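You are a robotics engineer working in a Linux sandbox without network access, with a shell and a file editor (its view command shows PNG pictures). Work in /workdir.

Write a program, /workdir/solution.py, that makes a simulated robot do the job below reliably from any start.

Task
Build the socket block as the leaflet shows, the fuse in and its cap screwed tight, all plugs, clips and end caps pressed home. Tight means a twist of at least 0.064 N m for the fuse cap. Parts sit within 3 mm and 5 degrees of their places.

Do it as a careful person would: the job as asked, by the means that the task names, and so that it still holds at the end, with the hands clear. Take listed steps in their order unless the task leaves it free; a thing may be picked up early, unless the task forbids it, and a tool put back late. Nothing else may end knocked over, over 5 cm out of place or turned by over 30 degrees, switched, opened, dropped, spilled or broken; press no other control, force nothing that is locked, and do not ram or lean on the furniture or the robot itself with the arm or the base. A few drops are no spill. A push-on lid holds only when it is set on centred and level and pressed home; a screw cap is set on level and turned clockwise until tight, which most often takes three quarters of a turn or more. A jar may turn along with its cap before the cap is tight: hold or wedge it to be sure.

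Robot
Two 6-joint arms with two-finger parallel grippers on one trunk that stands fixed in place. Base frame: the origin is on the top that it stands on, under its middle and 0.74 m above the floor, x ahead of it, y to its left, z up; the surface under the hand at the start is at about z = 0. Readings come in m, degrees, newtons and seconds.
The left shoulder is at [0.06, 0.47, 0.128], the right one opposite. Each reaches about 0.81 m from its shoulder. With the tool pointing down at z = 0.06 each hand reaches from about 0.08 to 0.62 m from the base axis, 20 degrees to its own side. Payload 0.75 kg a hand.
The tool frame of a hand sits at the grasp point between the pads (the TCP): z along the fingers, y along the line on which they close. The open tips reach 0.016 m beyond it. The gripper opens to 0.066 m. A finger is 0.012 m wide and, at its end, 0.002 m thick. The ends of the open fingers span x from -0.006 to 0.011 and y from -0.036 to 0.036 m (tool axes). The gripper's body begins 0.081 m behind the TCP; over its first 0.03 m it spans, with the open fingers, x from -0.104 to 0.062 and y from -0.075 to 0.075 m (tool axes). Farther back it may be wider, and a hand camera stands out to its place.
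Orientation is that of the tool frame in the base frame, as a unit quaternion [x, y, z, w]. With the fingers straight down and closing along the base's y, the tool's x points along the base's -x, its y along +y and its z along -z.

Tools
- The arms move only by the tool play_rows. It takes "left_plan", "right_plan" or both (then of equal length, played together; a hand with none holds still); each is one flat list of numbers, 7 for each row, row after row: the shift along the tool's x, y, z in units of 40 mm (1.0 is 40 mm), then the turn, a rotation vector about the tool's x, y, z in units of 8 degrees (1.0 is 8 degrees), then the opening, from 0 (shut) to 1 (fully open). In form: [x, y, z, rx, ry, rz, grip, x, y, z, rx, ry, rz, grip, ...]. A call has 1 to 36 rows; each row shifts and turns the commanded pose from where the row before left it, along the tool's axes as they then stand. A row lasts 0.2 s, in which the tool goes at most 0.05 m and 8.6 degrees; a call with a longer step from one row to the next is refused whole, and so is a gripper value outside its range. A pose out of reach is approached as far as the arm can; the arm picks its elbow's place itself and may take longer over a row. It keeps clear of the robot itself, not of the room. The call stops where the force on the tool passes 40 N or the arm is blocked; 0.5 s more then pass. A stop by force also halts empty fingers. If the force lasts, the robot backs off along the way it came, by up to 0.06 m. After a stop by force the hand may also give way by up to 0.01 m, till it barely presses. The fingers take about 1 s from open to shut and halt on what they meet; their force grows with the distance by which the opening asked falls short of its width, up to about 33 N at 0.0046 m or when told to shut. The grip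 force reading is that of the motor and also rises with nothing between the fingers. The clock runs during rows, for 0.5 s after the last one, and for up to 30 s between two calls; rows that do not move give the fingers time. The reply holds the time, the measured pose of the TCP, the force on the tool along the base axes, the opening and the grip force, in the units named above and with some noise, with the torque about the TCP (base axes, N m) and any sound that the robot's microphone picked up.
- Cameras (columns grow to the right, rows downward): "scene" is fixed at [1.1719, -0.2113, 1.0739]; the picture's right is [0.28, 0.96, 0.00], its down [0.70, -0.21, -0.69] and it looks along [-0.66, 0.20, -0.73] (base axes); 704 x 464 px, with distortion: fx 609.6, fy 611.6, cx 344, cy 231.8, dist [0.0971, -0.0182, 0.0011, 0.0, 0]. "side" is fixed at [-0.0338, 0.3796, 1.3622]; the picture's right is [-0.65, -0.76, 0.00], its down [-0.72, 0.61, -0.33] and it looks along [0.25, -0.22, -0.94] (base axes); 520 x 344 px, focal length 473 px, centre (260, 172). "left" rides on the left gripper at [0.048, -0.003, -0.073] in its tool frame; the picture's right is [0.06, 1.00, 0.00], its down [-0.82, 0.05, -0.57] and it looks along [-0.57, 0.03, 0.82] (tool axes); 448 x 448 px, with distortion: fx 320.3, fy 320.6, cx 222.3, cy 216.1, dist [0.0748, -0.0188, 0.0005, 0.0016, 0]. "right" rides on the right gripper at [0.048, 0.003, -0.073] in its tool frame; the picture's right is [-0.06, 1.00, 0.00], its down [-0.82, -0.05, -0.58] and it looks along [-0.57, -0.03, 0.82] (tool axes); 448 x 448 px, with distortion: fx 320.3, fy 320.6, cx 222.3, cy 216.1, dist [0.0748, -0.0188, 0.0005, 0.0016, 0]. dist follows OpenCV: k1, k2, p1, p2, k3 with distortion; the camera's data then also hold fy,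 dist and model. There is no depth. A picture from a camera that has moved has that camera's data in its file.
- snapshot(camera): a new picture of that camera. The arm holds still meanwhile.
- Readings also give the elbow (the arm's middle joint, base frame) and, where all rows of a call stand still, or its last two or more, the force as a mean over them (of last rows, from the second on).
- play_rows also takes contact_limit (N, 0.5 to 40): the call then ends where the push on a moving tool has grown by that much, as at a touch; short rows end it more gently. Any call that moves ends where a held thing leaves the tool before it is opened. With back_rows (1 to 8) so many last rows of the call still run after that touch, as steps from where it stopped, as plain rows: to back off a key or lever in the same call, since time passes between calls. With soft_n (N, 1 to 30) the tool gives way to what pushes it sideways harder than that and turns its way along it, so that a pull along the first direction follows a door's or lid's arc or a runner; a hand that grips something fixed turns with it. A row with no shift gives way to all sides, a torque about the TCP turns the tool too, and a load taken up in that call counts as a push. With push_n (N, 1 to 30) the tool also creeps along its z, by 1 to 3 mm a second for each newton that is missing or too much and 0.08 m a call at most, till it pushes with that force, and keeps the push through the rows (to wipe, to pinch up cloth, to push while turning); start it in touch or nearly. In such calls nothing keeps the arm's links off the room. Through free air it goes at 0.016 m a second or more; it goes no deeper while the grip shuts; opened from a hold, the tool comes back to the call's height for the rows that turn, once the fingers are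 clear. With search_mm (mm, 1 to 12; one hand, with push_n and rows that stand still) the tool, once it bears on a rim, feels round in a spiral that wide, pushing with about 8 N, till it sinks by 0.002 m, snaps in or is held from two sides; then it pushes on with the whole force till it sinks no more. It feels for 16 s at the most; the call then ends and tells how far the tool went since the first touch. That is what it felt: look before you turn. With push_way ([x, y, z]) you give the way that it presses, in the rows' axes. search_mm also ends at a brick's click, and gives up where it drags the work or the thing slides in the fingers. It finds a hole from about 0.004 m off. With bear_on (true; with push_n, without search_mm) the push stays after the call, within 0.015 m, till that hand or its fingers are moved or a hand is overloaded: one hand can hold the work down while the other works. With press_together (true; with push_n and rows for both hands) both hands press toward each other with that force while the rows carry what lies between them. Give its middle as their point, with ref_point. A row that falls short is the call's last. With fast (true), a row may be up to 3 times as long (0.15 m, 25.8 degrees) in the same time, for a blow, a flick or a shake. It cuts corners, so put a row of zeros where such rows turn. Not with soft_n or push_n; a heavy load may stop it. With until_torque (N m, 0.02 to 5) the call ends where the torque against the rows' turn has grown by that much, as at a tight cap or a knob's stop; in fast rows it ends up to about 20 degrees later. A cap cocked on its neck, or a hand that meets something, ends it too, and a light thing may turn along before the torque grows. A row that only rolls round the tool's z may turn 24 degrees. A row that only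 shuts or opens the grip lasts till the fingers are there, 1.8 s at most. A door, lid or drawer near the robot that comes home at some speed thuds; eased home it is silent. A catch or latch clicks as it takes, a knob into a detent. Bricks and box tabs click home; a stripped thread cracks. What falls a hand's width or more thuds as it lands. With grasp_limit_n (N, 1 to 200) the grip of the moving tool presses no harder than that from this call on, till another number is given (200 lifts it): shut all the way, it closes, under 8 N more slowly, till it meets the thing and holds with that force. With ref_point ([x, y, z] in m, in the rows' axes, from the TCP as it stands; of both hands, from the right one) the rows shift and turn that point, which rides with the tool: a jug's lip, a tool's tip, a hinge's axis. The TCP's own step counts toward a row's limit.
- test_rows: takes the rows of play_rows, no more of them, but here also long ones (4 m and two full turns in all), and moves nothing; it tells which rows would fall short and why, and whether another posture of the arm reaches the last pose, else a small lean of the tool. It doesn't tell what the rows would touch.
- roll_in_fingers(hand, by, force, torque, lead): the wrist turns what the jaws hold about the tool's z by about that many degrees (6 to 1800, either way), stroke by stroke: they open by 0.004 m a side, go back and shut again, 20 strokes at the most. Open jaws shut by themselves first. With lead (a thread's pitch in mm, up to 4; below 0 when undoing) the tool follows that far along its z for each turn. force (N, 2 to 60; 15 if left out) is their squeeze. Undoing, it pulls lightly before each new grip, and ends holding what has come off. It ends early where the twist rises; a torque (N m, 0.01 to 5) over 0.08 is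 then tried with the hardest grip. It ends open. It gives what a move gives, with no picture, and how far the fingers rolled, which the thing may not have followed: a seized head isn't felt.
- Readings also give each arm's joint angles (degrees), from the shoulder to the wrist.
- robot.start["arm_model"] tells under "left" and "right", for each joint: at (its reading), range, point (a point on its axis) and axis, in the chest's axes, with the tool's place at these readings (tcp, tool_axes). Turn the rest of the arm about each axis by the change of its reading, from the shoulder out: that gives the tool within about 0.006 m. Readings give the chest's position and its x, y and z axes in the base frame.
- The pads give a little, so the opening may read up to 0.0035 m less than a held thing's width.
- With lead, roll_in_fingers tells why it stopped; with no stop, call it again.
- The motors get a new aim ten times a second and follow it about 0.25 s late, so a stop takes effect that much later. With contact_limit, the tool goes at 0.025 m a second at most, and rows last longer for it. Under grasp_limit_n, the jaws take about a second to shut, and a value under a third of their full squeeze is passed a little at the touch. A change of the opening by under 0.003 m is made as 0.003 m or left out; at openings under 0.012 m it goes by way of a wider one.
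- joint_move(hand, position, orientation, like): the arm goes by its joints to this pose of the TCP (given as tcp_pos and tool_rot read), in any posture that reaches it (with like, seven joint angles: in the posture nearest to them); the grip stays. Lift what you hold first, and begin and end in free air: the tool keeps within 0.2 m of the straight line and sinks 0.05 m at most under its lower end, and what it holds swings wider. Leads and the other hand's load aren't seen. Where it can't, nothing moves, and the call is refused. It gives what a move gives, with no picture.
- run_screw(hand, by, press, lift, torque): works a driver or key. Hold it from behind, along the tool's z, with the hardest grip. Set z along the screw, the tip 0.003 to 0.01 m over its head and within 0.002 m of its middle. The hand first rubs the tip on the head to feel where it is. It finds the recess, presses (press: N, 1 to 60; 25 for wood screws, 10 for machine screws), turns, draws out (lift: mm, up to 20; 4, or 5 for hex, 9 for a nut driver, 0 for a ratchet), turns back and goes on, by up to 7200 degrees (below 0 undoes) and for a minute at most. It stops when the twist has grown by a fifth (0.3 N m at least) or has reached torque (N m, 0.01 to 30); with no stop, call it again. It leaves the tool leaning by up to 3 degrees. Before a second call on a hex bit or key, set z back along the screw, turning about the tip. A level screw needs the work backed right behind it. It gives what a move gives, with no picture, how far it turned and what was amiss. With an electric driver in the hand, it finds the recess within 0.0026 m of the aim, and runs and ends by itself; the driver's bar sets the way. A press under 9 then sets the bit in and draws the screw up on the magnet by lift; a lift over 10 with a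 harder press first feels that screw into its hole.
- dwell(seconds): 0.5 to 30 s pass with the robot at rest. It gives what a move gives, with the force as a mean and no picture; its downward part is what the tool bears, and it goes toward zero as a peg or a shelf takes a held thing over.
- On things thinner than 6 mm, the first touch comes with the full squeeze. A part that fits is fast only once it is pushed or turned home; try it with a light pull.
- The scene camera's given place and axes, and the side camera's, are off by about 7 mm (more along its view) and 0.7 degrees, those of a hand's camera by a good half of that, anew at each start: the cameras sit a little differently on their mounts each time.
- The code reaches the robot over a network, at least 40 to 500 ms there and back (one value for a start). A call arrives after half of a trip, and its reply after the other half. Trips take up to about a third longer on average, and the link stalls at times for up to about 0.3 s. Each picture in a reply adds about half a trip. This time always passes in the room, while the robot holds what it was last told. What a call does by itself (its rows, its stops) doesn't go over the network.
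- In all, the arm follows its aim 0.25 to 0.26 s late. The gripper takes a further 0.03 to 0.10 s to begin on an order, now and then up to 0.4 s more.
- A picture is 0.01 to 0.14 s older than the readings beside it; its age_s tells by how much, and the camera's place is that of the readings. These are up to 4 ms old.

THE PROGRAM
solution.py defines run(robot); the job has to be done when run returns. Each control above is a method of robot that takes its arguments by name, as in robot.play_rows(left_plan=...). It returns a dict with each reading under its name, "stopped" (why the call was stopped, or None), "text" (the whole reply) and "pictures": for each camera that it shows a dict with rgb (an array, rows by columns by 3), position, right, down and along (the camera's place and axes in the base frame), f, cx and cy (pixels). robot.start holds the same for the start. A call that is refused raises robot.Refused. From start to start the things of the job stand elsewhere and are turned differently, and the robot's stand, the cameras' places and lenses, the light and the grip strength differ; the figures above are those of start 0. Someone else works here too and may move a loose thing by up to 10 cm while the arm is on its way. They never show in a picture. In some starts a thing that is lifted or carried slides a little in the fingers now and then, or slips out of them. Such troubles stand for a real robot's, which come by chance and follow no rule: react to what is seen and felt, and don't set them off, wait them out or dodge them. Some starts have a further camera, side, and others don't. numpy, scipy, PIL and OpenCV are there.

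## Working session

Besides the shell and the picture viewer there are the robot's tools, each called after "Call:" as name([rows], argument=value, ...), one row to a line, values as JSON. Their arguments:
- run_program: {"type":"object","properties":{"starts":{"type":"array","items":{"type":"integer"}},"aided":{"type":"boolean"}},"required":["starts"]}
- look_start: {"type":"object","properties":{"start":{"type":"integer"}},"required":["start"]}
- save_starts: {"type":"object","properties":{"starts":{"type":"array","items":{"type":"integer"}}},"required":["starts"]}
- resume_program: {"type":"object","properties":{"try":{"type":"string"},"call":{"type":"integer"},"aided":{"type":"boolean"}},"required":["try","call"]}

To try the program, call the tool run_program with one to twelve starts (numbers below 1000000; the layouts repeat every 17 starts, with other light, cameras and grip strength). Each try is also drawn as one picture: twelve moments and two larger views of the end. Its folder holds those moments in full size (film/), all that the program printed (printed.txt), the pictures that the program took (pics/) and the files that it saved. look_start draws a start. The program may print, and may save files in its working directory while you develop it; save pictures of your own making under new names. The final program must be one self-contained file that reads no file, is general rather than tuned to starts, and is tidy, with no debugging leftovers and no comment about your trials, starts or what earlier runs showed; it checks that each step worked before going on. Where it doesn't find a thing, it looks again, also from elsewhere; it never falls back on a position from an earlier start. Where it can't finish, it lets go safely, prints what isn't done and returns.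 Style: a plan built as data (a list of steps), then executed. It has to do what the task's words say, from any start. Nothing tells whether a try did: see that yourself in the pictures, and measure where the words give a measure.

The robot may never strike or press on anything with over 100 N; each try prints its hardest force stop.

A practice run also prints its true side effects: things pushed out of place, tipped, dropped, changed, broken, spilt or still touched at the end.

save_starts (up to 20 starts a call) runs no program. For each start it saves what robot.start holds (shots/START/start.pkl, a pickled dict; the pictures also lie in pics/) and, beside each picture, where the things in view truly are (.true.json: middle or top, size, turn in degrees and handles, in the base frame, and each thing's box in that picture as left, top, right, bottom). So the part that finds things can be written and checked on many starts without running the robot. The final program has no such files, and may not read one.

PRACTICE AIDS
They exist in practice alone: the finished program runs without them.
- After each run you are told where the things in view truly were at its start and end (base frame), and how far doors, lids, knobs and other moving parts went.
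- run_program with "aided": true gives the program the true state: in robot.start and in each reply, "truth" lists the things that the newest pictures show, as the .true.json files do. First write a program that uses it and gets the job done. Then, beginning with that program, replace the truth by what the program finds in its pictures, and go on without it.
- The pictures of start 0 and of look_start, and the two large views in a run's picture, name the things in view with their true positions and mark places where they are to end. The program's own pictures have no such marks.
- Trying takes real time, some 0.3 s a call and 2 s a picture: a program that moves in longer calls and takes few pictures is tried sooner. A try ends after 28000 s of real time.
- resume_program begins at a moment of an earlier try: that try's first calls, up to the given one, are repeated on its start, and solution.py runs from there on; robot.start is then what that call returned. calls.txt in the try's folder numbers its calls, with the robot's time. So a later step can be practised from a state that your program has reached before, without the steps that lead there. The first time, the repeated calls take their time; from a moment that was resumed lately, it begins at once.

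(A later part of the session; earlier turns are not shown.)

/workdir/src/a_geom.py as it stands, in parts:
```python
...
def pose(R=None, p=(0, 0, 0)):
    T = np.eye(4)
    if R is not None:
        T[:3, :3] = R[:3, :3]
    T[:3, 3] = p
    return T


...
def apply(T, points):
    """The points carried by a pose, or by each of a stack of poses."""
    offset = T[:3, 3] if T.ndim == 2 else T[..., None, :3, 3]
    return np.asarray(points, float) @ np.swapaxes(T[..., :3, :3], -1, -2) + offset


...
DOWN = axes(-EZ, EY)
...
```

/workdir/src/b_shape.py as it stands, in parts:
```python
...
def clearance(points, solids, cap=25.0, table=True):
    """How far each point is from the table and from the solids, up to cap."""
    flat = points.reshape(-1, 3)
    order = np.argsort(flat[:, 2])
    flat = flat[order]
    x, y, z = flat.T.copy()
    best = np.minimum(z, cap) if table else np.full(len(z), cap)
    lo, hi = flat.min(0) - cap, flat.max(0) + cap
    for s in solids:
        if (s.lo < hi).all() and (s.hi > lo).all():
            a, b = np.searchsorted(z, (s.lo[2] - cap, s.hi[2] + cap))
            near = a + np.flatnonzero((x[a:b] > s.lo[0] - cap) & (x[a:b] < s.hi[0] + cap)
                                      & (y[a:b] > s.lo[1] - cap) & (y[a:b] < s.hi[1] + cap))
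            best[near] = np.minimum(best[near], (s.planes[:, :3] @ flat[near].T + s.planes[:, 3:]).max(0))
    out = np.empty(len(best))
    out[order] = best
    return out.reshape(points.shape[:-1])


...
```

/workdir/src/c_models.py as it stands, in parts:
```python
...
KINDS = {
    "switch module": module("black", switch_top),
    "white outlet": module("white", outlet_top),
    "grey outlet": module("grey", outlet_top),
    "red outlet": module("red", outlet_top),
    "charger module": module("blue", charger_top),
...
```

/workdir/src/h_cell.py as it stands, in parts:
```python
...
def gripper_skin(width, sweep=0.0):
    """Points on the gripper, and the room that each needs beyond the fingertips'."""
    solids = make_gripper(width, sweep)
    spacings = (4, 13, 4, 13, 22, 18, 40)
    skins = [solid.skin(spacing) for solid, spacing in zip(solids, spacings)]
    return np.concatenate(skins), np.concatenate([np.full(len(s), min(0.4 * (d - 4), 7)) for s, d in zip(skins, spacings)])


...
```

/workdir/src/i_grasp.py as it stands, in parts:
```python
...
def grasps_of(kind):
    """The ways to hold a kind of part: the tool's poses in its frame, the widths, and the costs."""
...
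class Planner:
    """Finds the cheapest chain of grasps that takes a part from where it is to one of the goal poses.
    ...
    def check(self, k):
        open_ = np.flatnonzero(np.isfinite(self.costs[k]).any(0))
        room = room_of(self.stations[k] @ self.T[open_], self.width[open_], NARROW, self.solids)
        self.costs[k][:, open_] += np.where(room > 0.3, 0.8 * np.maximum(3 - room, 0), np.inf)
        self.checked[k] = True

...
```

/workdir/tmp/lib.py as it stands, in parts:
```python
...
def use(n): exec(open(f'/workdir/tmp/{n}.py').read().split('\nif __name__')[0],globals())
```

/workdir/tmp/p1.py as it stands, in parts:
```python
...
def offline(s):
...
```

```bash
cd /workdir && cat src/i_grasp.py tmp/p1.py tmp/dev.py tmp/x_ins.py tmp/lib.py tmp/truth.py tmp/build.py tmp/m.py tmp/data.py
```

```text
# ---------------------------------------------------------------- grasps and regrasps

TIP, PAD_MIDDLE = 16.0, 3.0
NARROW = 2.5


def room_of(tools, widths, sweep, solids, table=True):
    """The clearance of the gripper at each of the poses."""
    out = np.empty(len(tools))
    for width in np.unique(widths):
        points, pad = gripper_skin(float(width), min(sweep, (OPEN - width) / 2))
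        chosen = widths == width
        out[chosen] = (clearance(apply(tools[chosen], points), solids, 12, table) - pad).min(-1)
    return out


@functools.lru_cache(maxsize=None)
def grasps_of(kind):
    """The ways to hold a kind of part: the tool's poses in its frame, the widths, and the costs."""
    rows = []
    for k in (k for k in range(3) if kind.half[k] < 29.5 and not (kind.is_round and k) and not (kind.stands and k == 2)):
        i, j = (k + 1) % 3, (k + 2) % 3
        for angle, flip in itertools.product(range(0, 360, 15), (1, -1)):
            along = np.cos(np.radians(angle)) * np.eye(3)[i] + np.sin(np.radians(angle)) * np.eye(3)[j]
            R = axes(along, flip * np.eye(3)[k])
            length, breadth = (1 / np.abs(R[:, n] / kind.half).max() for n in (2, 0))
            square = angle % 90 == 0
            for depth in {min(d, max(2 * length - 3.5, length + 2)) for d in (10, 17, 25)}:
                for aside in (0, breadth - 5.5, 5.5 - breadth) if square and breadth > 8.5 else (0,):
                    place = (depth - length - TIP) * along + (aside - PAD_MIDDLE) * R[:, 0]
                    cost = 0.1 * max(0, 17 - depth) + 0.04 * abs(aside) + 0.2 * (not square) + 0.15 * max(0, kind.half[k] - 25)
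                    rows += [(turn(EZ, spin) @ pose(R, place), 2 * kind.half[k], cost)
                             for spin in (range(0, 180, 30) if kind.is_round else (0,))]
    T, width, cost = (np.array(column) for column in zip(*rows))
    keep = room_of(T, width + 1.2, 0.0, kind.shape.solids, False) > 0.3
    return T[keep], width[keep], cost[keep]


def pinched(kind, grasp):
    """The nearest grasp in which the part lies flat and in the middle between the fingers."""
    P = inv(grasp)
    if kind.is_round:
        P = P @ turn(EZ, heading(P[1, :3]))
    k = np.abs(P[1, :3]).argmax()
    normal = P[:3, k] * np.sign(P[1, k])
    return inv(pose(rotv(unit(np.cross(normal, EY)) * angle_between(normal, EY)) @ P[:3, :3], P[:3, 3] * (1, 0, 1)))


def width_of(kind, grasp):
    return 2 * kind.half[np.abs(grasp[:3, 1]).argmax()]


def posture_cost(q):
    """Grows towards the stretched arm, the straight wrist and the ends of the rolls; infinite out of reach."""
    cost = (np.maximum(35 - q[..., 2], 0) / 20) ** 2 + (np.maximum(40 - q[..., 4], 0) / 20) ** 2
    return np.nan_to_num(cost + (q[..., 3] / 110) ** 2 + (q[..., 5] / 200) ** 4, nan=np.inf)


@functools.lru_cache(maxsize=None)
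def meeting_places():
    turns = Rotation.random(2500, random_state=0).as_matrix()
    return np.array([pose(R, (260 + 40 * (k % 3), 50 * (k // 3 % 3 - 1), 190 + 50 * (k // 9 % 2))) for k, R in enumerate(turns)])


def meeting(cell, holder, grasp, approach):
    """A pose in the air for a held part at which the other arm can take these poses in the part's frame."""
    places, other = cell.calibration.base @ meeting_places(), cell.other(holder)
    own, others = holder.solve(places @ grasp), [other.solve(places @ T) for T in approach]
    cost = posture_cost(own) + posture_cost(holder.solve(places @ grasp @ shift(z=-50))) + sum(posture_cost(q) for q in others)
    solids = cell.obstacles()
    for k in np.argsort(cost)[:25]:
        if np.isfinite(cost[k]) and all(np.abs(q[k] - others[0][k]).max() < 60 for q in others):
            tools = places[k] @ np.array([grasp, *approach])
            links = holder.solids(own[k])[-2:]
            if (room_of(tools, np.full(len(tools), OPEN), 0.0, solids) > 4.9).all() and \
                    (room_of(tools[1:], np.full(len(approach), OPEN), 0.0, links) > 4.9).all():
                return places[k]
    return None


class Planner:
    """Finds the cheapest chain of grasps that takes a part from where it is to one of the goal poses.

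    A station is a pose at which a hand takes or leaves the part. A hold is an arm and a grasp. Stations and
    hand-overs start with hopeful costs and are checked for collisions only once a chain uses them.
    """
    RELAY, HANDOVER = 3.0, 4.0

    def __init__(self, cell, part, goals, rise, lean):
        self.cell, self.part = cell, part
        self.T, self.width, self.cost = grasps_of(part.kind)
        self.holder = next((arm for arm in cell.arms if arm.held is part), None)
        if self.holder:
            self.T, self.cost = np.r_[self.T, [part.grasp]], np.r_[self.cost, 0]
            self.width = np.r_[self.width, width_of(part.kind, part.grasp)]
        for failed in part.failures:
            self.cost = self.cost + 1.5 * (np.linalg.norm(self.T[:, :3, 1:3] - failed[:3, 1:3], axis=(1, 2)) < 0.2)
        self.solids = cell.obstacles(but=[part])
        relays = self.relays()
        self.stations = np.array([*goals, *relays] + ([] if self.holder else [part.T]))
        self.goals, self.rests = slice(len(goals)), slice(len(goals), len(goals) + len(relays))
        self.costs = np.array([self.hope(T, *((rise, lean) if k < len(goals) else (30, 60))) for k, T in enumerate(self.stations)])
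        self.checked = np.zeros(len(self.stations), bool)
        facing = self.T[:, :3, 2] @ self.T[:, :3, 2].T
        self.passes = np.where(facing < 0.3, self.HANDOVER + 0.8 * facing ** 2 + self.cost[:, None] + self.cost, np.inf)
        self.passes = np.array([self.passes, self.passes], np.float32)
        self.compared = np.zeros(len(self.T), bool)

    def relays(self):
        """Poses on the table between the arms in which the part lies still."""
        kind, base = self.part.kind, self.cell.calibration.base
        ups = [EZ] if kind.stands else [EZ, -EZ] if kind.is_round else [EX, -EX, EY, -EY, -EZ]
        found = []
        for up, (x, level), aside in itertools.product(ups, ((-74, BOARD_TOP), (-155, 0)), (0, -45, 45)):
            height = np.abs(up) @ kind.half
            if height < 1.9 * np.sort(kind.half * (1 - np.abs(up)))[1]:
                poses = np.array([pose(rot(EZ, yaw) @ axes(up, (1, 1, 1) if kind.is_round else np.roll(up, 1)).T,
                                       (x, base[1, 3] + aside, level + height)) for yaw in range(0, 1 if kind.is_round else 360, 30)])
                room = clearance(apply(poses, kind.skin), self.solids[1:], table=False).min(-1)
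                if not (aside and any(norm(T[:3, 3] - (x, base[1, 3], level + height)) < 1 for T in found)):
                    found += list(poses[room > 4])
        return found

    def hope(self, T, rise, lean):
        """The cost of each hold at a station if nothing is in the way; lean is the tool's tilt that costs 2."""
        tools = T @ self.T
        tilt = np.degrees(np.arccos(np.clip(-tools[:, 2, 2], -1, 1)))
        hull = np.concatenate([solid.points for solid in make_gripper(20.0)])
        open_ = np.flatnonzero((tilt < 62) & (apply(tools, hull)[..., 2].min(1) > 0.5))
        costs = np.full((2, len(tools)), np.inf, np.float32)
        tools = tools[open_]
        for arm in self.cell.arms:
            q = arm.solve(np.array([tools, shift(z=rise) @ tools, tools @ shift(z=-35)]))
            jump = np.where(np.abs(q - q[0]).max((0, 2)) < 45, 0, np.inf)
            costs[arm.index, open_] = posture_cost(q).max(0) + jump + self.cost[open_] + 2 * (tilt[open_] / lean) ** 2
        return costs

    def check(self, k):
        open_ = np.flatnonzero(np.isfinite(self.costs[k]).any(0))
        room = room_of(self.stations[k] @ self.T[open_], self.width[open_], NARROW, self.solids)
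        self.costs[k][:, open_] += np.where(room > 0.3, 0.8 * np.maximum(3 - room, 0), np.inf)
        self.checked[k] = True

    def compare(self, g):
        """Checks which grasps leave room for the fingers of this one."""
        open_ = np.flatnonzero(np.isfinite(self.passes[:, g]).any(0) & ~self.compared)
        if len(open_):
            hand = make_gripper(self.width[g], min(NARROW + 1, (OPEN - self.width[g]) / 2))
            room = room_of(inv(self.T[g]) @ self.T[open_], self.width[open_], NARROW + 1, hand, False)
            extra = np.where(room > 1.2, 0.6 * np.maximum(4 - room, 0), np.inf)
            self.passes[:, g, open_] += extra
            self.passes[:, open_, g] += extra
        self.compared[g] = True

    def chain(self):
        """The cheapest chain at the costs known so far: its cost, and its moves as (what, arm, grasp, station or grasp)."""
        levels, rests = [self.costs[self.goals].min(0)], self.costs[self.rests]
        for _ in range(3):
            onward = (rests + levels[-1]).min((1, 2), initial=np.inf)
            by_table = (rests + onward[:, None, None]).min(0, initial=np.inf) + self.RELAY
            levels.append(np.minimum.reduce([levels[-1], by_table, (self.passes + levels[-1][::-1, None, :]).min(2)]))
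        if self.holder:
            a, g = self.holder.index, len(self.T) - 1
            total, moves = levels[-1][a, g], []
        else:
            a, g = np.unravel_index((self.costs[-1] + levels[-1]).argmin(), levels[-1].shape)
            total, moves = self.costs[-1, a, g] + levels[-1][a, g], [("pick", a, g, len(self.stations) - 1)]
        for n in (2, 1, 0):
            if np.isfinite(total) and levels[n + 1][a, g] < levels[n][a, g]:
                passing = self.passes[a, g] + levels[n][1 - a]
                if passing.min() <= levels[n + 1][a, g]:
                    moves.append(("pass", a, g, passing.argmin()))
                    a, g = 1 - a, passing.argmin()
                else:
                    r = self.rests.start + (rests[:, a, g] + (rests + levels[n]).min((1, 2))).argmin()
                    moves.append(("put", a, g, r))
                    a, g = np.unravel_index((self.costs[r] + levels[n]).argmin(), levels[n].shape)
                    moves.append(("pick", a, g, r))
        return total, moves + [("fit", a, g, self.costs[self.goals, a, g].argmin())]

    def plan(self):
        """The cost and the moves, each as (what, arm, the grasp taken or kept, the part's pose); no moves if none works."""
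        if not self.holder:
            self.check(len(self.stations) - 1)
        for _ in range(600):
            total, moves = self.chain()
            if not np.isfinite(total):
                break
            stations = {k for what, _, _, k in moves if what != "pass" and not self.checked[k]}
            pairs = [(g, k) for what, _, g, k in moves if what == "pass" and not (self.compared[g] or self.compared[k])]
            for k in stations:
                self.check(k)
            for g, k in pairs:
                self.compare(g if moves[0][2] == g else k)
            if stations or pairs:
                continue
            out = []
            for what, a, g, k in moves:
                arm = self.cell.arms[a]
                place = meeting(self.cell, arm, self.T[g], [self.T[k], self.T[k] @ shift(z=-60)]) if what == "pass" else self.stations[k]
                if place is None:
                    self.passes[a, g, k] = np.inf
                    break
                out.append((what, arm, self.T[k if what == "pass" else g], place))
            else:
                return total, out
        return np.inf, []
exec(open("/workdir/tmp/data.py").read())
res={**pickle.load(open('tmp/seedA.pkl','rb')),**pickle.load(open('tmp/seedB.pkl','rb'))}
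def offline(s):
    d=pickle.load(open(f'/workdir/runs/01{0 if s<6 else 1}_start{s}/survey.pkl','rb'))
    class R: start=d['start']
    global find_base,find_mount
    find_base=lambda v:d['base']; find_mount=lambda v,g,w:Node(g)
    cell=Cell(R); cell.calibration.state=d['state']
    for a,m in zip(cell.arms,d['mounts']): a.mount=m
    for n,T,_,_ in res[s]: p=Part(n); p.T=T; cell.parts.append(p)
    p=Part('fuse'); p.T=shift(60,-375,28); cell.parts.append(p)
    return cell
def H(x,y,z,yaw=0): return shift(x,y,z)@turn(EZ,yaw)
STEPS=[('end cap',H(0,160,33.9,90))]+[(n,H(0,125-50*i,38,-90)) for i,n in enumerate(['switch module','white outlet','grey outlet','red outlet','charger module','data module'])]+[('end cap',H(0,-160,33.9,90)),('fuse',H(0,115,52)),('fuse cap',H(0,115,68)),('clip',H(47,75,27.9,90)),('clip',H(47,-75,27.9,90)),('outlet tester',H(0,75,79)),('plug timer',H(0,25,75)),('phone charger',H(0,-25,77)),('purple stick',H(0,-63,78)),('pink stick',H(0,-87,75)),('teal stick',H(0,-113,76.6)),('white stick',H(0,-137,80.7))]
if __name__=='__main__':
  for s in map(int,sys.argv[1:]):
    cell=offline(s); line=[]; t=time.time()
    for n,home in STEPS:
        k=KINDS[n]; goal=H(0,-180,38,-90) if k.stands else shift(z=8)@home if n=='fuse' else home
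        goals=[goal@turn(EZ,a)@pose(S) for S in k.same for a in (range(0,360,30) if k.is_round else (0,))]
        best=min(((Planner(cell,p,goals,k.tip+25,25).plan(),p) for p in cell.parts if p.name==n and not p.placed),key=lambda x:x[0][0])
        (c,moves),p=best; p.T=home; p.placed=True
        line.append(n.split()[0][:4]+(n.split()[-1][:1])+f'={c:.0f}:'+''.join({'pick':a.hand[0].upper(),'put':'_','pass':'>','fit':'!'}[w]+(f'{angle_between((T@G)[:3,2],-EZ):.0f}'.replace('0','',1) if False else (f'{angle_between((T@G)[:3,2],-EZ):.0f}' if w in('pick','fit') and angle_between((T@G)[:3,2],-EZ)>10 else '')) for w,a,G,T in moves))
    print(s,f'{time.time()-t:.0f}s',' '.join(line),flush=True)
# ---- development helpers (not part of the final program)
import pickle,time,os,sys,io
np.set_printoptions(precision=2,suppress=True,linewidth=170)
LOG=open('log.txt','w'); CALLS=[0]; TRACE=[]
def log(*a): print(f'[{CALLS[0]}]',*a,file=LOG,flush=True)
class Spy:
    def __init__(s,r): s.r=r; s.start=r.start; s.Refused=r.Refused
    def __getattr__(s,n):
        f=getattr(s.r,n)
        def g(**k):
            CALLS[0]+=1; out=f(**k); s.last=out
            return out
        return g
_take=Arm.take
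def take(self,reply):
    _take(self,reply)
    TRACE.append(dict(call=CALLS[0],hand=self.hand,q=self.q,t=reply['time'],F=reply[self.hand+'_ft_force'],M=reply[self.hand+'_moment'],w=self.width,g=reply[self.hand+'_gripper_force'],stopped=reply.get('stopped')))
Arm.take=take
_send=Arm.send
def send(self,commands,**k):
    out=_send(self,commands,**k); TRACE[-1]['cmd']=self.chain.inverse(self.command); return out
Arm.send=send
class P(pickle.Pickler):
    def persistent_id(s,o):
        if isinstance(o,Spy): return 'robot'
        if isinstance(o,Kind): return [k for k,v in KINDS.items() if v is o][0]
    def reducer_override(s,o):
        if isinstance(o,type) and globals().get(o.__name__) is o and o.__module__==Arm.__module__: return eval,('__import__("builtins").GL["%s"]'%o.__name__,)
        return NotImplemented
import builtins; builtins.GL=globals()
def save(obj,name):
    with open(name+'.pkl','wb') as f: P(f).dump((CALLS[0],obj))
    log('saved',name)
def load(path,robot):
    u=pickle.Unpickler(open(path,'rb')); u.persistent_load=lambda i: robot if i=='robot' else KINDS[i]
    CALLS[0],obj=u.load(); return obj
NAMES=['red outlet','charger module','data module','outlet tester','switch module','white outlet','grey outlet','plug timer','end cap','end cap','phone charger','teal stick','pink stick','purple stick','white stick','clip','clip','fuse cap']
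N=[0]
def shot(view,name,bodies=()):
    im=cv2.resize(np.uint8(255*(np.clip(view.image,0,255)/255)**0.75)[:,:,::-1],None,fx=1.5,fy=1.5)
    for sh,T in bodies:
        for p in Trace(view,view.pose,sh,T).pixels: cv2.circle(im,tuple(int(x) for x in np.round((p+0.5)*1.5-0.5)),1,(0,255,0),-1)
    cv2.imwrite(f'v{N[0]:02d}_{name}.png',im); N[0]+=1
def closelook(cell,arm,part):
    b=heading(part.T[:3,3]-apply(cell.calibration.base,arm.chain.shoulder))
    views=[cell.see(arm,part.T[:3,3],190,b+180+d) for d in (-50,50)]
    known=[p.body for p in cell.resting([part])]
    f=identify(part.kind,part.T,[Evidence(v,part.kind.colour,known) for v in views],known+[(BOARD,np.eye(4))])
    log('close',part.name,gap(f.T,part.T),f'{f.fill:.2f} {f.edges:.2f} lead {f.lead:.0f}',[(v.node.trusted,round(v.node.surprise,1)) for v in views]); part.T=f.T
    for v in views: shot(v,'close',[part.body])
def pick(cell,arm,part,home,axis):
    g=grasps_of(part.kind); tools=part.T@g.T
    ok=~np.isnan(arm.solve(tools)).any(1)&~np.isnan(arm.solve(home@g.T)).any(1)&(g.T[:,2,2]<-0.99)&(abs(g.T[:,axis,1])>.9)
    idx=np.flatnonzero(ok); r=room_of(tools[idx],np.minimum(g.width[idx]+12,OPEN),cell.obstacles(arm,[part]))
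    k=idx[np.argmin(g.cost[idx]+10*(r<2)+0.002*abs(arm.solve(tools[idx])[:,5]))]
    T=tools[k]; arm.opening=min(g.width[k]+12,OPEN)
    cell.travel(arm,arm.solve(T@shift(z=-45))); arm.follow(arm.line(T,25)); arm.settle(T,1.0); log('at grasp',gap(T,arm.tool))
    arm.grip(0); log('closed',arm.width,g.width[k],arm.reply[arm.hand+'_gripper_force'],gap(T,arm.tool))
    part.grasp=pinched(part.kind,inv(part.T)@arm.tool); part.T=None; arm.held=part
    arm.follow(arm.line(shift(z=50)@arm.tool,12))
    v=arm.snap(); v.pose=arm.tool@arm.mount; shot(v,'held',[(part.kind.shape,arm.tool@inv(part.grasp))])
def state(arm,part,home,tag):
    P=arm.tool@inv(part.grasp); r=arm.reply
    log(tag,gap(P,home),'F',r[arm.hand+'_ft_force'],f'w {arm.width:.1f}',r['stopped'],[l for l in r['text'].split('\n') if ':' not in l or l.split(':')[0] not in KEYS])
def run(robot):
    robot=Spy(robot); cell=load('/workdir/runs/012_start3/surveyed.pkl',robot); L,R=cell.arms; P={p.name:p for p in cell.parts}
    globals()['KEYS']=set(robot.start)|{h+'_mean force' for h in HANDS}|{h+" joints allow a turn about the tool's z of" for h in HANDS}
    for arm,name,mod,dx,off,axis,mode in ((R,'purple stick','charger module',-12,0,1,'own'),(R,'pink stick','charger module',12,2,1,'search'),(L,'outlet tester','white outlet',0,1.5,0,'search')):
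        cell.park(cell.other(arm)); part=P[name]; m=P[mod]
        closelook(cell,arm,m); closelook(cell,arm,part)
        home=m.T@shift(dx,0,20+part.kind.half[2])@turn(EZ,90)
        pick(cell,arm,part,home,axis)
        hover=shift(off,0,part.kind.tip+3)@home@part.grasp
        cell.travel(arm,arm.solve(shift(z=25)@hover)); arm.follow(arm.line(hover,25)); arm.settle(hover,0.5); state(arm,part,home,'hover')
        v=arm.snap(); v.pose=arm.tool@arm.mount; shot(v,'hover',[(part.kind.shape,arm.tool@inv(part.grasp)),m.body])
        if mode=='own':
            arm.follow(arm.line(shift(z=-5)@hover,10),force=[0*EZ]); state(arm,part,home,'down')
            for f in (2,4,7,10,14,18,22,26,30):
                arm.follow([arm.solve(shift(z=-1.5)@arm.tool)],force=[-f*EZ],still=1); state(arm,part,home,f'push {f}')
        else:
            arm.send([arm.command]*2,push_n=25,search_mm=4); state(arm,part,home,'searched')
        v=arm.snap(); v.pose=arm.tool@arm.mount; shot(v,'pushed',[(part.kind.shape,arm.tool@inv(part.grasp)),m.body])
        T=arm.tool
        r=robot.play_rows(**{arm.hand+'_plan':[0,0,0,0,0,0,0]}); arm.take(r); state(arm,part,home,'still')
        if mode=='own': arm.follow([arm.q],force=[0*EZ]); state(arm,part,home,'relaxed')
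        else: arm.command=arm.reading
        part.T=arm.tool@inv(part.grasp); arm.grip(arm.width+12); state(arm,part,home,'opened'); arm.held=None
        arm.send([arm.command@shift(z=-60)]); log('backed',gap(arm.command,arm.reading))
        arm.take(robot.joint_move(hand=arm.hand,position=list(arm.reading[:3,3]/1000),orientation=list(Rotation.from_matrix(arm.reading[:3,:3]).as_quat()))); arm.command=arm.reading
        arm.opening=OPEN; closelook(cell,arm,part); log('final',gap(part.T,home))
    pickle.dump(TRACE,open('trace.pkl','wb'))
import glob,pickle,json,time,sys,os
for f in sorted(glob.glob('/workdir/src/*.py')): exec(compile(open(f).read(),f,'exec'))
np.set_printoptions(precision=2,suppress=True,linewidth=170)
def draw(view,traces,scale=2,gamma=0.8,crop=None):
    im=(255*(np.clip(view.image,0,255)/255)**gamma).astype(np.uint8)[:,:,::-1]
    im=cv2.resize(im,None,fx=scale,fy=scale,interpolation=cv2.INTER_CUBIC)
    for t in traces:
        for p,o,s in zip(t.pixels,t.offset,t.strength):
            c=(0,255,0) if s>0 and abs(o)<0.8 else (0,255,255) if s>0 and abs(o)<2 else (0,0,255)
            q=(p+0.5)*scale-0.5
            cv2.circle(im,(int(round(q[0]*8)),int(round(q[1]*8))),8 if scale>=2 else 5,c,-1,cv2.LINE_AA,3)
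    if crop is not None:
        c,r=crop; im=cv2.getRectSubPix(im,(int(2*r*scale),int(2*r*scale)),(float(c[0]*scale),float(c[1]*scale)))
    return im
def mont(ims,nc,name='tmp/a.png',labels=None):
    ims=[np.ascontiguousarray(i) for i in ims]
    if labels is not None:
        for i,s in zip(ims,labels): cv2.putText(i,str(s),(4,16),0,0.5,(255,0,255),2)
    while len(ims)%nc: ims.append(ims[0]*0)
    cv2.imwrite('/workdir/'+name,np.vstack([np.hstack(ims[i:i+nc]) for i in range(0,len(ims),nc)]))
class Counted:
    """makes Shape.count repeatable for finite differences"""
    def __init__(s,build): s.build=build; s.counts=None
    def __call__(s,P,fresh=False):
        orig=Shape.count
        if fresh or s.counts is None:
            s.counts=[]
            def c(self,l): n=orig(self,l); s.counts.append(n); return n
        else:
            it=iter(s.counts)
            def c(self,l): return next(it)
        Shape.count=c
        try: return s.build(P)
        finally: Shape.count=orig
def bundle(build,P,sig,terms,spans=(5,3,2),blockers=lambda v:(),verbose=True):
    """build(P)->{name:shape}; terms: (view,camnode,shape name,body node). Optimises P and the nodes."""
    B=Counted(build); names=[k for k in P if sig.get(k,sig['*'])>0]; P0=dict(P); P=dict(P)
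    nodes=list({id(n):n for t in terms for n in (t[1],t[3]) if n.info is not None}.values())
    m=len(names); slot={id(n):np.arange(m+6*i,m+6*i+6) for i,n in enumerate(nodes)}; N=m+6*len(nodes)
    byview={}
    for t in terms: byview.setdefault(id(t[0]),[]).append(t)
    for span in spans:
        S=B(P,True); D={k:B({**P,k:P[k]+0.05}) for k in names}
        dep={n:[k for k in names if not(np.array_equal(D[k][n].p,S[n].p) and np.array_equal(D[k][n].radius,S[n].radius))] for n in S}
        data=[]
        for view,cam,n,body in terms:
            tr=Trace(view,cam.T,S[n],body.T,[(S[t[2]],t[3].T) for t in byview[id(view)] if t[3] is not body or t[2]!=n]+list(blockers(view))).search(span)
            if not len(tr.index): data.append(None); continue
            miss,Jb,Jc=tr.equations(cam.T,body.T); eye=apply(inv(body.T),cam.T[:3,3]); gl=Jb[:,:3]@body.T[:3,:3]
            Js=[((D[k][n].facing(eye)[0][tr.index]-tr.local)*gl).sum(1)/0.05 for k in dep[n]]
            Js=[np.where(abs(j)>30,0,j) for j in Js]
            J=[np.array(Js).T.reshape(len(miss),-1)]; idx=[np.array([names.index(k) for k in dep[n]],int)]
            for nd,JJ in ((body,Jb),(cam,Jc)):
                if id(nd) in slot: J.append(JJ); idx.append(slot[id(nd)])
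            data.append((tr,miss,np.hstack(J),np.concatenate(idx)))
        x=np.zeros(N)
        for sc in (0.7,0.4,0.3,0.3):
            H=np.zeros((N,N)); b=np.zeros(N)
            for i,k in enumerate(names): w=1/sig.get(k,sig['*'])**2; H[i,i]+=w; b[i]+=w*(P0[k]-P[k])
            for nd in nodes: s=slot[id(nd)]; H[np.ix_(s,s)]+=nd.info; b[s]+=nd.info@gap(nd.prior,nd.T)
            for d in data:
                if d is None: continue
                tr,miss,J,idx=d; r=miss+J@x[idx]; w=tr.weight*tr.strength/(1+(r/(sc*span))**2)**2
                H[np.ix_(idx,idx)]+=(J.T*w)@J; b[idx]-=J.T@(w*miss)
            x=np.linalg.solve(H,b)
        for i,k in enumerate(names): P[k]+=x[i]
        for nd in nodes: nd.T=moved(nd.T,x[slot[id(nd)]])
        if verbose: print('span',span,'share',round(sum(d[0].support() for d in data if d)/sum(d[0].weight.sum() for d in data if d),3),flush=True)
    sd=np.sqrt(np.diag(np.linalg.inv(H)))
    if verbose: print(' '.join(f'{k}={P[k]:.2f}'+(f'(±{sd[i]:.1f})' if sd[i]>0.25 else '') for i,k in enumerate(names)))
    return P,[d[0] if d else None for d in data]
def tool_read(r,h): return pose(Rotation.from_quat(r[h+'_tool_rot']).as_matrix(),1000*np.array(r[h+'_tcp_pos']))
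def use(n): exec(open(f'/workdir/tmp/{n}.py').read().split('\nif __name__')[0],globals())
import re
SHIFT={4:-50,7:-50,8:-50,6:50,13:50}
TRUTH={}
for l in open('/workdir/tmp/all.txt'):
    if l.startswith('---'): s=int(l.split()[-1]); TRUTH[s]=[]; continue
    m=re.match(r'\s+(.*?)\s+\[(.*?)\] \[(.*?)\] yaw (\S+) tilt (\S+) \[(.*?)\]',l)
    if m:
        c=np.array(eval(m[2]))*1000-(315,35+SHIFT.get(s,0),0); TRUTH[s].append((m[1],c,float(m[4]),float(m[5])))
import sys,glob
s=''.join(open(f).read() for f in sorted(glob.glob('/workdir/src/*.py')))
for n in sys.argv[1:]: s+='\n\n'+open('/workdir/tmp/'+n).read()
open('/workdir/solution.py','w').write(s); compile(s,'solution.py','exec')
import sys,cv2,glob,numpy as np
fs=[f for a in sys.argv[3:] for f in sorted(glob.glob(a))]; nc=int(sys.argv[1]); sz=int(sys.argv[2])
ims=[cv2.resize(cv2.imread(f),(sz,sz),interpolation=cv2.INTER_AREA) for f in fs]
for i,f in zip(ims,fs): cv2.putText(i,f.split('/')[-1][:-4],(4,14),0,0.45,(255,0,255),1)
while len(ims)%nc: ims.append(ims[0]*0)
cv2.imwrite('/workdir/tmp/a.png',np.vstack([np.hstack(ims[i:i+nc]) for i in range(0,len(ims),nc)]))
exec(open('/workdir/tmp/lib.py').read()); exec(open('/workdir/tmp/truth.py').read())
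def survey(s):
    d=pickle.load(open(f'/workdir/runs/01{0 if s<6 else 1}_start{s}/survey.pkl','rb')); views=[]
    for x in d['views']:
        v=View(x['pic']); v.mask_fingers(d['mounts'][HANDS.index(x['hand'])],x['width']); v.pose=x['pose']; v.hand=x['hand']; views.append(v)
    return d,views
def ortho(views,xs,ys,z):
    G=np.stack(np.meshgrid(xs,ys,indexing='ij'),-1); G=np.concatenate([G,np.full(G.shape[:2]+(1,),z)],-1).astype(float)
    out=np.zeros(G.shape); best=np.zeros(G.shape[:2])
    for v in views:
        px,d=v.project(G); w=v.shows(px)*(d>50)*unit(v.pose[:3,3]-G)[...,2]; m=w>best; out[m]=v.sample(px)[m]; best=np.maximum(best,w)
    return np.ascontiguousarray(out.astype(np.uint8)[:,:,::-1])
```

View /workdir/start0/pics/000_scene.png

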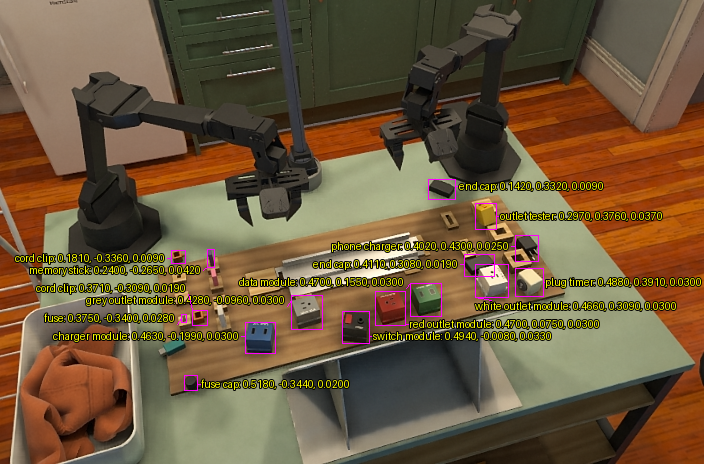

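```bash
cd /workdir && export OMP_NUM_THREADS=1 OPENBLAS_NUM_THREADS=1 && cat > tmp/q.py <<'E'
exec(open("/workdir/tmp/lib.py").read())
for n,k in KINDS.items():
    T,w,c=grasps_of(k); print(n,len(T))
pts,pad=gripper_skin(20.0,0.0); print(len(pts),np.unique(pad))
k=KINDS['teal stick']
T=pose(DOWN,(0,0,18.6-17+16))[None]
p=apply(T,gripper_skin(16.2)[0]); c=clearance(p,k.shape.solids,12,False)-gripper_skin(16.2)[1]; i=c.argmin(); print(c.min(),gripper_skin(16.2)[0][i])
E
python3 tmp/q.py
```

```text
switch module 0
white outlet 0
grey outlet 0
red outlet 0
charger module 0
data module 0
end cap 0
outlet tester 0
plug timer 0
phone charger 0
white stick 0
purple stick 0
pink stick 0
teal stick 0
clip 0
fuse cap 0
fuse 0
1146 [0.  3.6 5.6 7. ]
0.0 [-2.5 -8.1 16. ]
```

```bash
cd /workdir && export OMP_NUM_THREADS=1 OPENBLAS_NUM_THREADS=1 && sed -i 's/else np.full(len(z), cap)/else np.full(len(z), float(cap))/' src/b_shape.py && python3 tmp/q.py && time python3 tmp/p1.py 0
```

```text
switch module 224
white outlet 224
grey outlet 224
red outlet 224
charger module 224
data module 224
end cap 348
outlet tester 344
plug timer 304
phone charger 328
white stick 244
purple stick 198
pink stick 240
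teal stick 296
clip 324
fuse cap 344
fuse 160
1146 [0.  3.6 5.6 7. ]
0.5999999999837975 [-0.1  -8.1  12.67]
0 8s endc=10:L_R>! switm=2:R15!15 whito=3:L_R! greyo=0:R! redo=3:L_R! charm=0:R! datam=3:L_R! endc=9:L>! fusef=8:R>! fusec=7:R>! clipc=7:R>! clipc=9:R>!15 outlt=1:L33! plugt=6:L>!15 phonc=6:L15>! purps=0:R! pinks=0:R! teals=9:R12>!15 whits=0:R!
real	0m8.713s
user	0m8.411s
sys	0m0.300s
```

```bash
cd /workdir && export OMP_NUM_THREADS=1 OPENBLAS_NUM_THREADS=1 && (python3 tmp/p1.py 0 1 2 3 4 5 6 7 8 > tmp/pA.txt & python3 tmp/p1.py 9 10 11 12 13 14 15 16 > tmp/pB.txt; wait; cat tmp/pA.txt tmp/pB.txt)
```

```text
0 9s endc=10:L_R>! switm=2:R15!15 whito=3:L_R! greyo=0:R! redo=3:L_R! charm=0:R! datam=3:L_R! endc=9:L>! fusef=8:R>! fusec=7:R>! clipc=7:R>! clipc=9:R>!15 outlt=1:L33! plugt=6:L>!15 phonc=6:L15>! purps=0:R! pinks=0:R! teals=9:R12>!15 whits=0:R!
1 5s endc=9:L27!45 switm=1:R15!15 whito=3:L_R! greyo=0:R! redo=4:L_R! charm=0:R! datam=3:L_R! endc=9:L>! fusef=8:R>! fusec=4:R_L! clipc=9:R>! clipc=inf: outlt=11:L45>!30 plugt=7:L>!15 phonc=4:L>! purps=0:R! pinks=0:R! teals=10:R30>!15 whits=0:R!
2 6s endc=10:L_R>! switm=3:L_R! whito=3:L12_R! greyo=0:R! redo=0:R! charm=0:R! datam=3:L_R! endc=11:L>! fusef=8:R>! fusec=6:R>! clipc=7:R>! clipc=12:R15>!15 outlt=7:L_R>! plugt=6:L>!15 phonc=6:L24>! purps=0:R! pinks=0:R! teals=inf: whits=0:R!
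3 5s endc=10:L_R>! switm=3:R15!15 whito=3:L_R! greyo=1:R! redo=3:L_R! charm=0:R! datam=3:L_R! endc=9:L>! fusef=8:R>! fusec=4:R_L! clipc=13:R_R>! clipc=inf: outlt=0:L! plugt=6:L24>!15 phonc=4:L>! purps=0:R! pinks=0:R! teals=7:R>!15 whits=0:R!
4 6s endc=10:L_R>! switm=0:R! whito=3:L_R! greyo=0:R! redo=4:L15_R! charm=0:R! datam=3:L_R! endc=13:L11_L>! fusef=8:R>! fusec=8:R20>! clipc=6:R>! clipc=inf: outlt=6:L>!15 plugt=6:L15>! phonc=8:L>! purps=0:R! pinks=0:R! teals=5:R41!30 whits=0:R!
5 6s endc=10:L_R>! switm=2:R15!15 whito=3:L_R! greyo=0:R! redo=4:L15_R! charm=0:R! datam=3:L_R! endc=9:L>! fusef=8:R>! fusec=6:R>! clipc=7:R>! clipc=inf: outlt=7:L_R>! plugt=7:L>!15 phonc=4:L>! purps=0:R! pinks=0:R! teals=9:R>!15 whits=0:R!
6 6s endc=10:L_R>! switm=1:L15!15 whito=1:L15!15 greyo=2:R15!15 redo=1:L15!15 charm=0:R! datam=2:L15!15 endc=9:L>! fusef=8:R>! fusec=6:R>! clipc=7:R>! clipc=10:R30>! outlt=6:L60!30 plugt=8:L18_R>! phonc=10:L_R15>! purps=0:R! pinks=0:R! teals=8:R19>! whits=0:R!
7 8s endc=0:L! switm=0:R! whito=3:L_R! greyo=0:R! redo=4:R30!30 charm=0:R! datam=3:L_R! endc=9:L>! fusef=8:R>! fusec=7:R>! clipc=8:R15>! clipc=11:R_L>! outlt=6:L>!15 plugt=5:L>! phonc=4:L>! purps=0:R! pinks=0:R! teals=0:R! whits=0:R!
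8 6s endc=10:L_R>! switm=1:R! whito=3:L21_R! greyo=0:R! redo=4:L15_R! charm=0:R! datam=3:L_R! endc=9:L10>! fusef=8:R>! fusec=7:R>! clipc=7:R>! clipc=11:R_L>! outlt=6:L14>!15 plugt=5:L>! phonc=4:L13>! purps=0:R! pinks=0:R! teals=9:R39!45 whits=0:R!
9 10s endc=10:L_R>! switm=1:R15!15 whito=3:L13_R! greyo=0:R! redo=3:L_R! charm=0:R! datam=3:L_R! endc=9:L>! fusef=8:R>! fusec=7:R15>! clipc=7:R15>! clipc=14:R_L>! outlt=7:L_R>! plugt=6:L>!15 phonc=4:L>! purps=0:R! pinks=0:R! teals=9:R>!15 whits=0:R!
10 6s endc=0:L! switm=2:R15!15 whito=3:L14_R! greyo=0:R! redo=3:L_R! charm=0:R! datam=3:L_R! endc=9:L>! fusef=8:R>! fusec=4:R_L! clipc=7:R>! clipc=9:R>!15 outlt=7:L_R>! plugt=6:L>!15 phonc=4:L>! purps=0:R! pinks=0:R! teals=10:R>!15 whits=0:R!
11 6s endc=0:L! switm=0:R! whito=3:L_R! greyo=0:R! redo=3:L_R! charm=0:R! datam=3:L_R! endc=9:L>! fusef=8:R>! fusec=4:R_L! clipc=12:R_R>! clipc=inf: outlt=7:L_R>! plugt=6:L>!15 phonc=7:L60!30 purps=0:R! pinks=0:R! teals=9:R26!45 whits=0:R!
12 8s endc=10:L_R>! switm=4:R30!30 whito=3:L_R! greyo=0:R! redo=3:L_R! charm=0:R! datam=3:L_R! endc=14:L_L>! fusef=8:R>! fusec=8:R19>! clipc=7:R>! clipc=12:R_L>! outlt=8:L11_R>! plugt=6:L>!15 phonc=4:L15>! purps=0:R! pinks=0:R! teals=inf: whits=0:R!
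13 6s endc=10:L_R>! switm=2:L15!15 whito=2:L15!15 greyo=2:R15!15 redo=2:L15!15 charm=0:R! datam=2:L15!15 endc=13:L>>!15 fusef=8:R>! fusec=4:R_L! clipc=8:R15>! clipc=inf: outlt=7:L_R>! plugt=8:L20_R>! phonc=6:L>!15 purps=0:R! pinks=0:R! teals=13:R11>>! whits=0:R!
14 7s endc=10:L_R>! switm=2:R15!15 whito=3:L_R! greyo=0:R! redo=3:L_R! charm=0:R! datam=3:L_R! endc=9:L>! fusef=8:R>! fusec=4:R_L! clipc=7:R>! clipc=11:R_L>! outlt=7:L_R>! plugt=6:L>!15 phonc=4:L18>! purps=0:R! pinks=0:R! teals=inf: whits=0:R!
15 7s endc=10:L_R>! switm=2:R15!15 whito=3:L_R! greyo=0:R! redo=3:L_R! charm=0:R! datam=3:L_R! endc=10:L>! fusef=8:R>! fusec=4:R_L! clipc=7:R>! clipc=12:R_L>! outlt=0:L! plugt=6:L>!15 phonc=8:L_R15>! purps=0:R! pinks=0:R! teals=10:R42!45 whits=0:R!
16 6s endc=10:L_R>! switm=2:R15!15 whito=3:L_R! greyo=0:R! redo=3:L_R! charm=0:R! datam=3:L_R! endc=15:L16_L>! fusef=8:R>! fusec=7:R30>! clipc=7:R>! clipc=inf: outlt=11:L45>!30 plugt=0:L! phonc=4:L>! purps=0:R! pinks=0:R! teals=10:R36>!15 whits=0:R!
```

```bash
cd /workdir && export OMP_NUM_THREADS=1 OPENBLAS_NUM_THREADS=1 && cat > tmp/q.py <<'E'
exec(open("/workdir/tmp/lib.py").read()); use('p1')
for s in range(17):
    cell=offline(s); print('start',s,'base',cell.calibration.base[:2,3])
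    for p in cell.parts:
        if p.name in('clip','teal stick','fuse cap','end cap'):
            pl=Planner(cell,p,[H(47,-75,27.9,90)],30,25); a=np.isfinite(pl.costs[-1]).sum(1); pl.check(len(pl.stations)-1); b=np.isfinite(pl.costs[-1]).sum(1)
            print('  ',p.name,p.T[:3,3].round(),'up',p.T[2,:3].round(1),a,b)
E
python3 tmp/q.py | paste -sd' ' | sed 's/start/\nstart/g' | sed 's/  */ /g'
```

```text
start 0 base [-312.05 -58.84] end cap [ 93. 273. 19.] up [ 1. -0. -0.] [51 0] [21 0] end cap [-171. 294. 9.] up [ 1. -0. 0.] [25 0] [8 0] teal stick [ 111. -404. 22.] up [0.2 1. 0.1] [ 0 38] [0 6] clip [-134. -374. 9.] up [ 1. -0. 0.] [ 0 34] [ 0 16] clip [ 56. -348. 19.] up [ 1. -0. 0.] [ 0 50] [ 0 16] fuse cap [ 203. -379. 19.] up [ 0. 0. -1.] [ 0 86] [ 0 37] 
start 1 base [-300.36 -37.29] end cap [-138. 286. 14.] up [0.9 0. 0.3] [41 0] [9 0] end cap [ 50. 216. 19.] up [1. 0. 0.] [54 0] [36 0] teal stick [ 3. -450. 7.] up [-0. -1. -0.] [ 0 26] [0 1] clip [ 54. -344. 19.] up [ 1. -0. -0.] [ 0 50] [ 0 10] clip [-135. -420. 9.] up [1. 0. 0.] [ 0 34] [0 0] fuse cap [ 164. -362. 19.] up [ 0. -0. 1.] [ 0 86] [ 0 36] 
start 2 base [-322.58 -34.08] end cap [-130. 292. 12.] up [ 1. -0. -0.1] [49 0] [33 0] end cap [193. 253. 19.] up [ 1. -0. -0.] [51 0] [13 0] teal stick [ 124. -443. 13.] up [ 1. -0.1 0. ] [ 0 22] [0 0] clip [ 9. -410. 19.] up [ 1. 0. -0.] [ 0 16] [0 4] clip [-130. -428. 9.] up [1. 0. 0.] [ 0 23] [0 7] fuse cap [ 180. -303. 19.] up [-0. -0. -1.] [ 0 68] [ 0 35] 
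start 3 base [-316.57 -37.84] end cap [ 31. 222. 19.] up [ 1. 0. -0.] [50 0] [24 0] end cap [-103. 282. 21.] up [-1. -0.1 -0.1] [49 0] [26 0] teal stick [ 88. -394. 20.] up [0.1 1. 0.1] [ 0 18] [0 8] clip [ -54. -432. 13.] up [0.9 0. 0.5] [ 0 41] [0 9] clip [ 80. -334. 19.] up [1. 0. 0.] [ 0 50] [0 0] fuse cap [ 166. -317. 19.] up [-0. -0. 1.] [ 0 64] [ 0 31] 
start 4 base [-300.59 15.76] end cap [-137. 363. 15.] up [ 1. -0.1 0.2] [33 0] [9 0] end cap [ 84. 247. 19.] up [1. 0. 0.] [47 0] [33 0] teal stick [ -2. -432. 17.] up [-0.2 0.9 0.3] [ 0 35] [0 7] clip [ 42. -446. 11.] up [ 0. 1. -0.] [ 0 42] [0 0] clip [ -52. -401. 20.] up [ 0.9 -0. -0.4] [ 0 43] [ 0 10] fuse cap [ 231. -329. 10.] up [ 1. -0.2 0. ] [ 0 15] [ 0 15] 
start 5 base [-320.46 -31.56] end cap [-139. 327. 15.] up [-1. -0.1 -0.1] [36 0] [24 0] end cap [ 18. 217. 19.] up [ 1. 0. -0.] [54 0] [32 0] teal stick [ 34. -346. 22.] up [-0. 1. 0.1] [ 0 38] [ 0 14] clip [ 103. -419. 19.] up [ 1. -0. -0.] [ 0 18] [0 0] clip [-160. -370. 9.] up [ 1. 0. -0.] [ 0 34] [ 0 32] fuse cap [ 172. -328. 19.] up [-0. 0. -1.] [ 0 88] [ 0 42] 
start 6 base [-305.15 -81.41] end cap [-140. 264. 9.] up [1. 0. 0.] [42 0] [28 0] end cap [164. 243. 19.] up [1. 0. 0.] [47 0] [23 0] teal stick [ 14. -338. 22.] up [-0.3 -0.9 0.1] [ 1 37] [ 0 14] clip [ -6. -447. 11.] up [ 0. -1. -0.] [ 0 44] [0 3] clip [-101. -369. 19.] up [ 1. -0. 0.] [ 0 47] [ 0 24] fuse cap [ 174. -302. 19.] up [-0. 0. -1.] [ 0 61] [ 0 31] 
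start 7 base [-300.12 0.44] end cap [-11. 243. 19.] up [ 1. -0. -0.] [54 0] [19 0] end cap [-56. 265. 37.] up [-0. 0. 1.] [100 3] [72 0] teal stick [ 34. -300. 50.] up [ 0.1 -0. 1. ] [ 0 92] [ 0 67] clip [ 47. -416. 19.] up [ 1. -0. -0.] [ 0 50] [0 3] clip [ -83. -343. 19.] up [1. 0. 0.] [ 0 50] [ 0 18] fuse cap [ 234. -359. 10.] up [-0. -1. -0.] [ 0 38] [ 0 31] 
start 8 base [-316.15 5.39] end cap [-137. 255. 15.] up [ 1. -0.2 0.1] [22 5] [21 2] end cap [ 55. 228. 19.] up [1. 0. 0.] [53 3] [36 0] teal stick [ 122. -268. 21.] up [ 0. -1. 0.1] [ 0 38] [0 6] clip [ 27. -345. 19.] up [ 1. 0. -0.] [ 0 50] [ 0 18] clip [-109. -385. 19.] up [ 1. 0. -0.] [ 0 47] [0 8] fuse cap [ 125. -398. 19.] up [-0. 0. -1.] [ 0 94] [ 0 29] 
start 9 base [-306.37 -57.87] end cap [-74. 299. 22.] up [-1. -0. -0.1] [49 0] [39 0] end cap [116. 234. 19.] up [1. 0. 0.] [51 0] [33 0] teal stick [ 92. -405. 20.] up [-0. -1. 0.1] [ 0 38] [0 7] clip [ -10. -434. 13.] up [ 0.9 -0. -0.5] [ 0 42] [0 7] clip [-126. -392. 11.] up [ 0. -1. -0.] [ 0 46] [ 0 19] fuse cap [ 156. -344. 20.] up [-0. -1. -0.] [ 0 60] [ 0 27] 
start 10 base [-302.74 -38.84] end cap [ 36. 220. 19.] up [ 1. 0. -0.] [54 0] [38 0] end cap [-55. 265. 37.] up [0. 0. 1.] [101 0] [86 0] teal stick [ 32. -333. 20.] up [0.1 1. 0.1] [ 0 38] [0 1] clip [ 4. -406. 19.] up [ 1. -0. -0.] [ 0 50] [ 0 13] clip [-141. -316. 9.] up [ 1. 0. -0.] [ 0 34] [ 0 24] fuse cap [ 131. -330. 19.] up [0. 0. 1.] [ 0 71] [ 0 20] 
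start 11 base [-312.8 -28.85] end cap [-67. 304. 19.] up [-1. -0. -0.] [54 0] [32 0] end cap [ 40. 265. 37.] up [ 0. -0. 1.] [96 0] [77 0] teal stick [ 99. -430. 16.] up [-0. -0.9 0.3] [ 0 38] [0 3] clip [ 20. -410. 19.] up [ 1. 0. -0.] [ 0 50] [ 0 10] clip [ -69. -432. 9.] up [ 1. -0. -0.] [ 0 27] [0 0] fuse cap [ 177. -272. 19.] up [-0. -0. 1.] [ 0 70] [ 0 37] 
start 12 base [-321.15 -16.22] end cap [-30. 301. 22.] up [ 1. 0. -0.1] [46 0] [32 0] end cap [208. 258. 19.] up [1. 0. 0.] [47 0] [16 0] teal stick [ 54. -328. 22.] up [ 0.3 -1. 0.1] [ 0 35] [0 0] clip [ 91. -349. 19.] up [ 1. 0. -0.] [ 0 50] [0 6] clip [ -84. -432. 11.] up [ 1. -0. -0.2] [ 0 40] [ 0 29] fuse cap [ 237. -310. 10.] up [ 0.9 0.3 -0.1] [ 0 10] [0 8] 
start 13 base [-317.94 -89.42] end cap [-100. 256. 21.] up [ 1. -0. -0.1] [49 0] [4 0] end cap [ 72. 221. 19.] up [1. 0. 0.] [52 0] [31 0] teal stick [ -4. -404. 21.] up [ 0.2 -1. 0.1] [ 0 38] [0 4] clip [ 30. -362. 19.] up [ 1. -0. 0.] [ 0 50] [0 0] clip [ -37. -438. 9.] up [ 1. -0. 0.] [ 0 34] [0 2] fuse cap [ 159. -292. 19.] up [-0. 0. 1.] [ 0 64] [ 0 35] 
start 14 base [-296.27 -36.03] end cap [-89. 315. 19.] up [ 1. -0. 0.] [54 0] [34 0] end cap [146. 200. 19.] up [1. 0. 0.] [54 0] [17 0] teal stick [ 91. -433. 14.] up [ 0.7 -0.7 0. ] [ 0 40] [0 0] clip [-128. -283. 9.] up [ 1. -0. -0.] [ 0 34] [ 0 16] clip [ 23. -330. 19.] up [ 1. 0. -0.] [ 0 50] [ 0 17] fuse cap [ 186. -308. 19.] up [ 0. -0. 1.] [ 0 82] [ 0 44] 
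start 15 base [-294.75 -34.56] end cap [-104. 291. 19.] up [ 1. -0. 0.] [31 0] [13 0] end cap [ 17. 209. 19.] up [ 1. 0. -0.] [54 0] [36 0] teal stick [ 73. -331. 22.] up [-0.2 -1. 0.1] [ 0 38] [0 3] clip [ -40. -399. 19.] up [ 1. 0. -0.] [ 0 33] [ 0 10] clip [ 119. -362. 19.] up [ 1. 0. -0.] [ 0 50] [ 0 15] fuse cap [ 193. -293. 19.] up [-0. -0. 1.] [ 0 80] [ 0 45] 
start 16 base [-302.98 -53.47] end cap [215. 265. 18.] up [1. 0.2 0.2] [46 0] [2 0] end cap [-153. 267. 9.] up [ 1. 0. -0.] [42 0] [32 0] teal stick [ 48. -443. 12.] up [-0.1 -1. -0.2] [ 0 38] [0 3] clip [ -2. -402. 19.] up [ 1. -0.2 0. ] [ 0 39] [0 0] clip [-142. -305. 9.] up [ 1. 0. -0.] [ 0 34] [ 0 24] fuse cap [ 240. -296. 10.] up [-0. -1. 0.] [ 0 32] [0 3]
```

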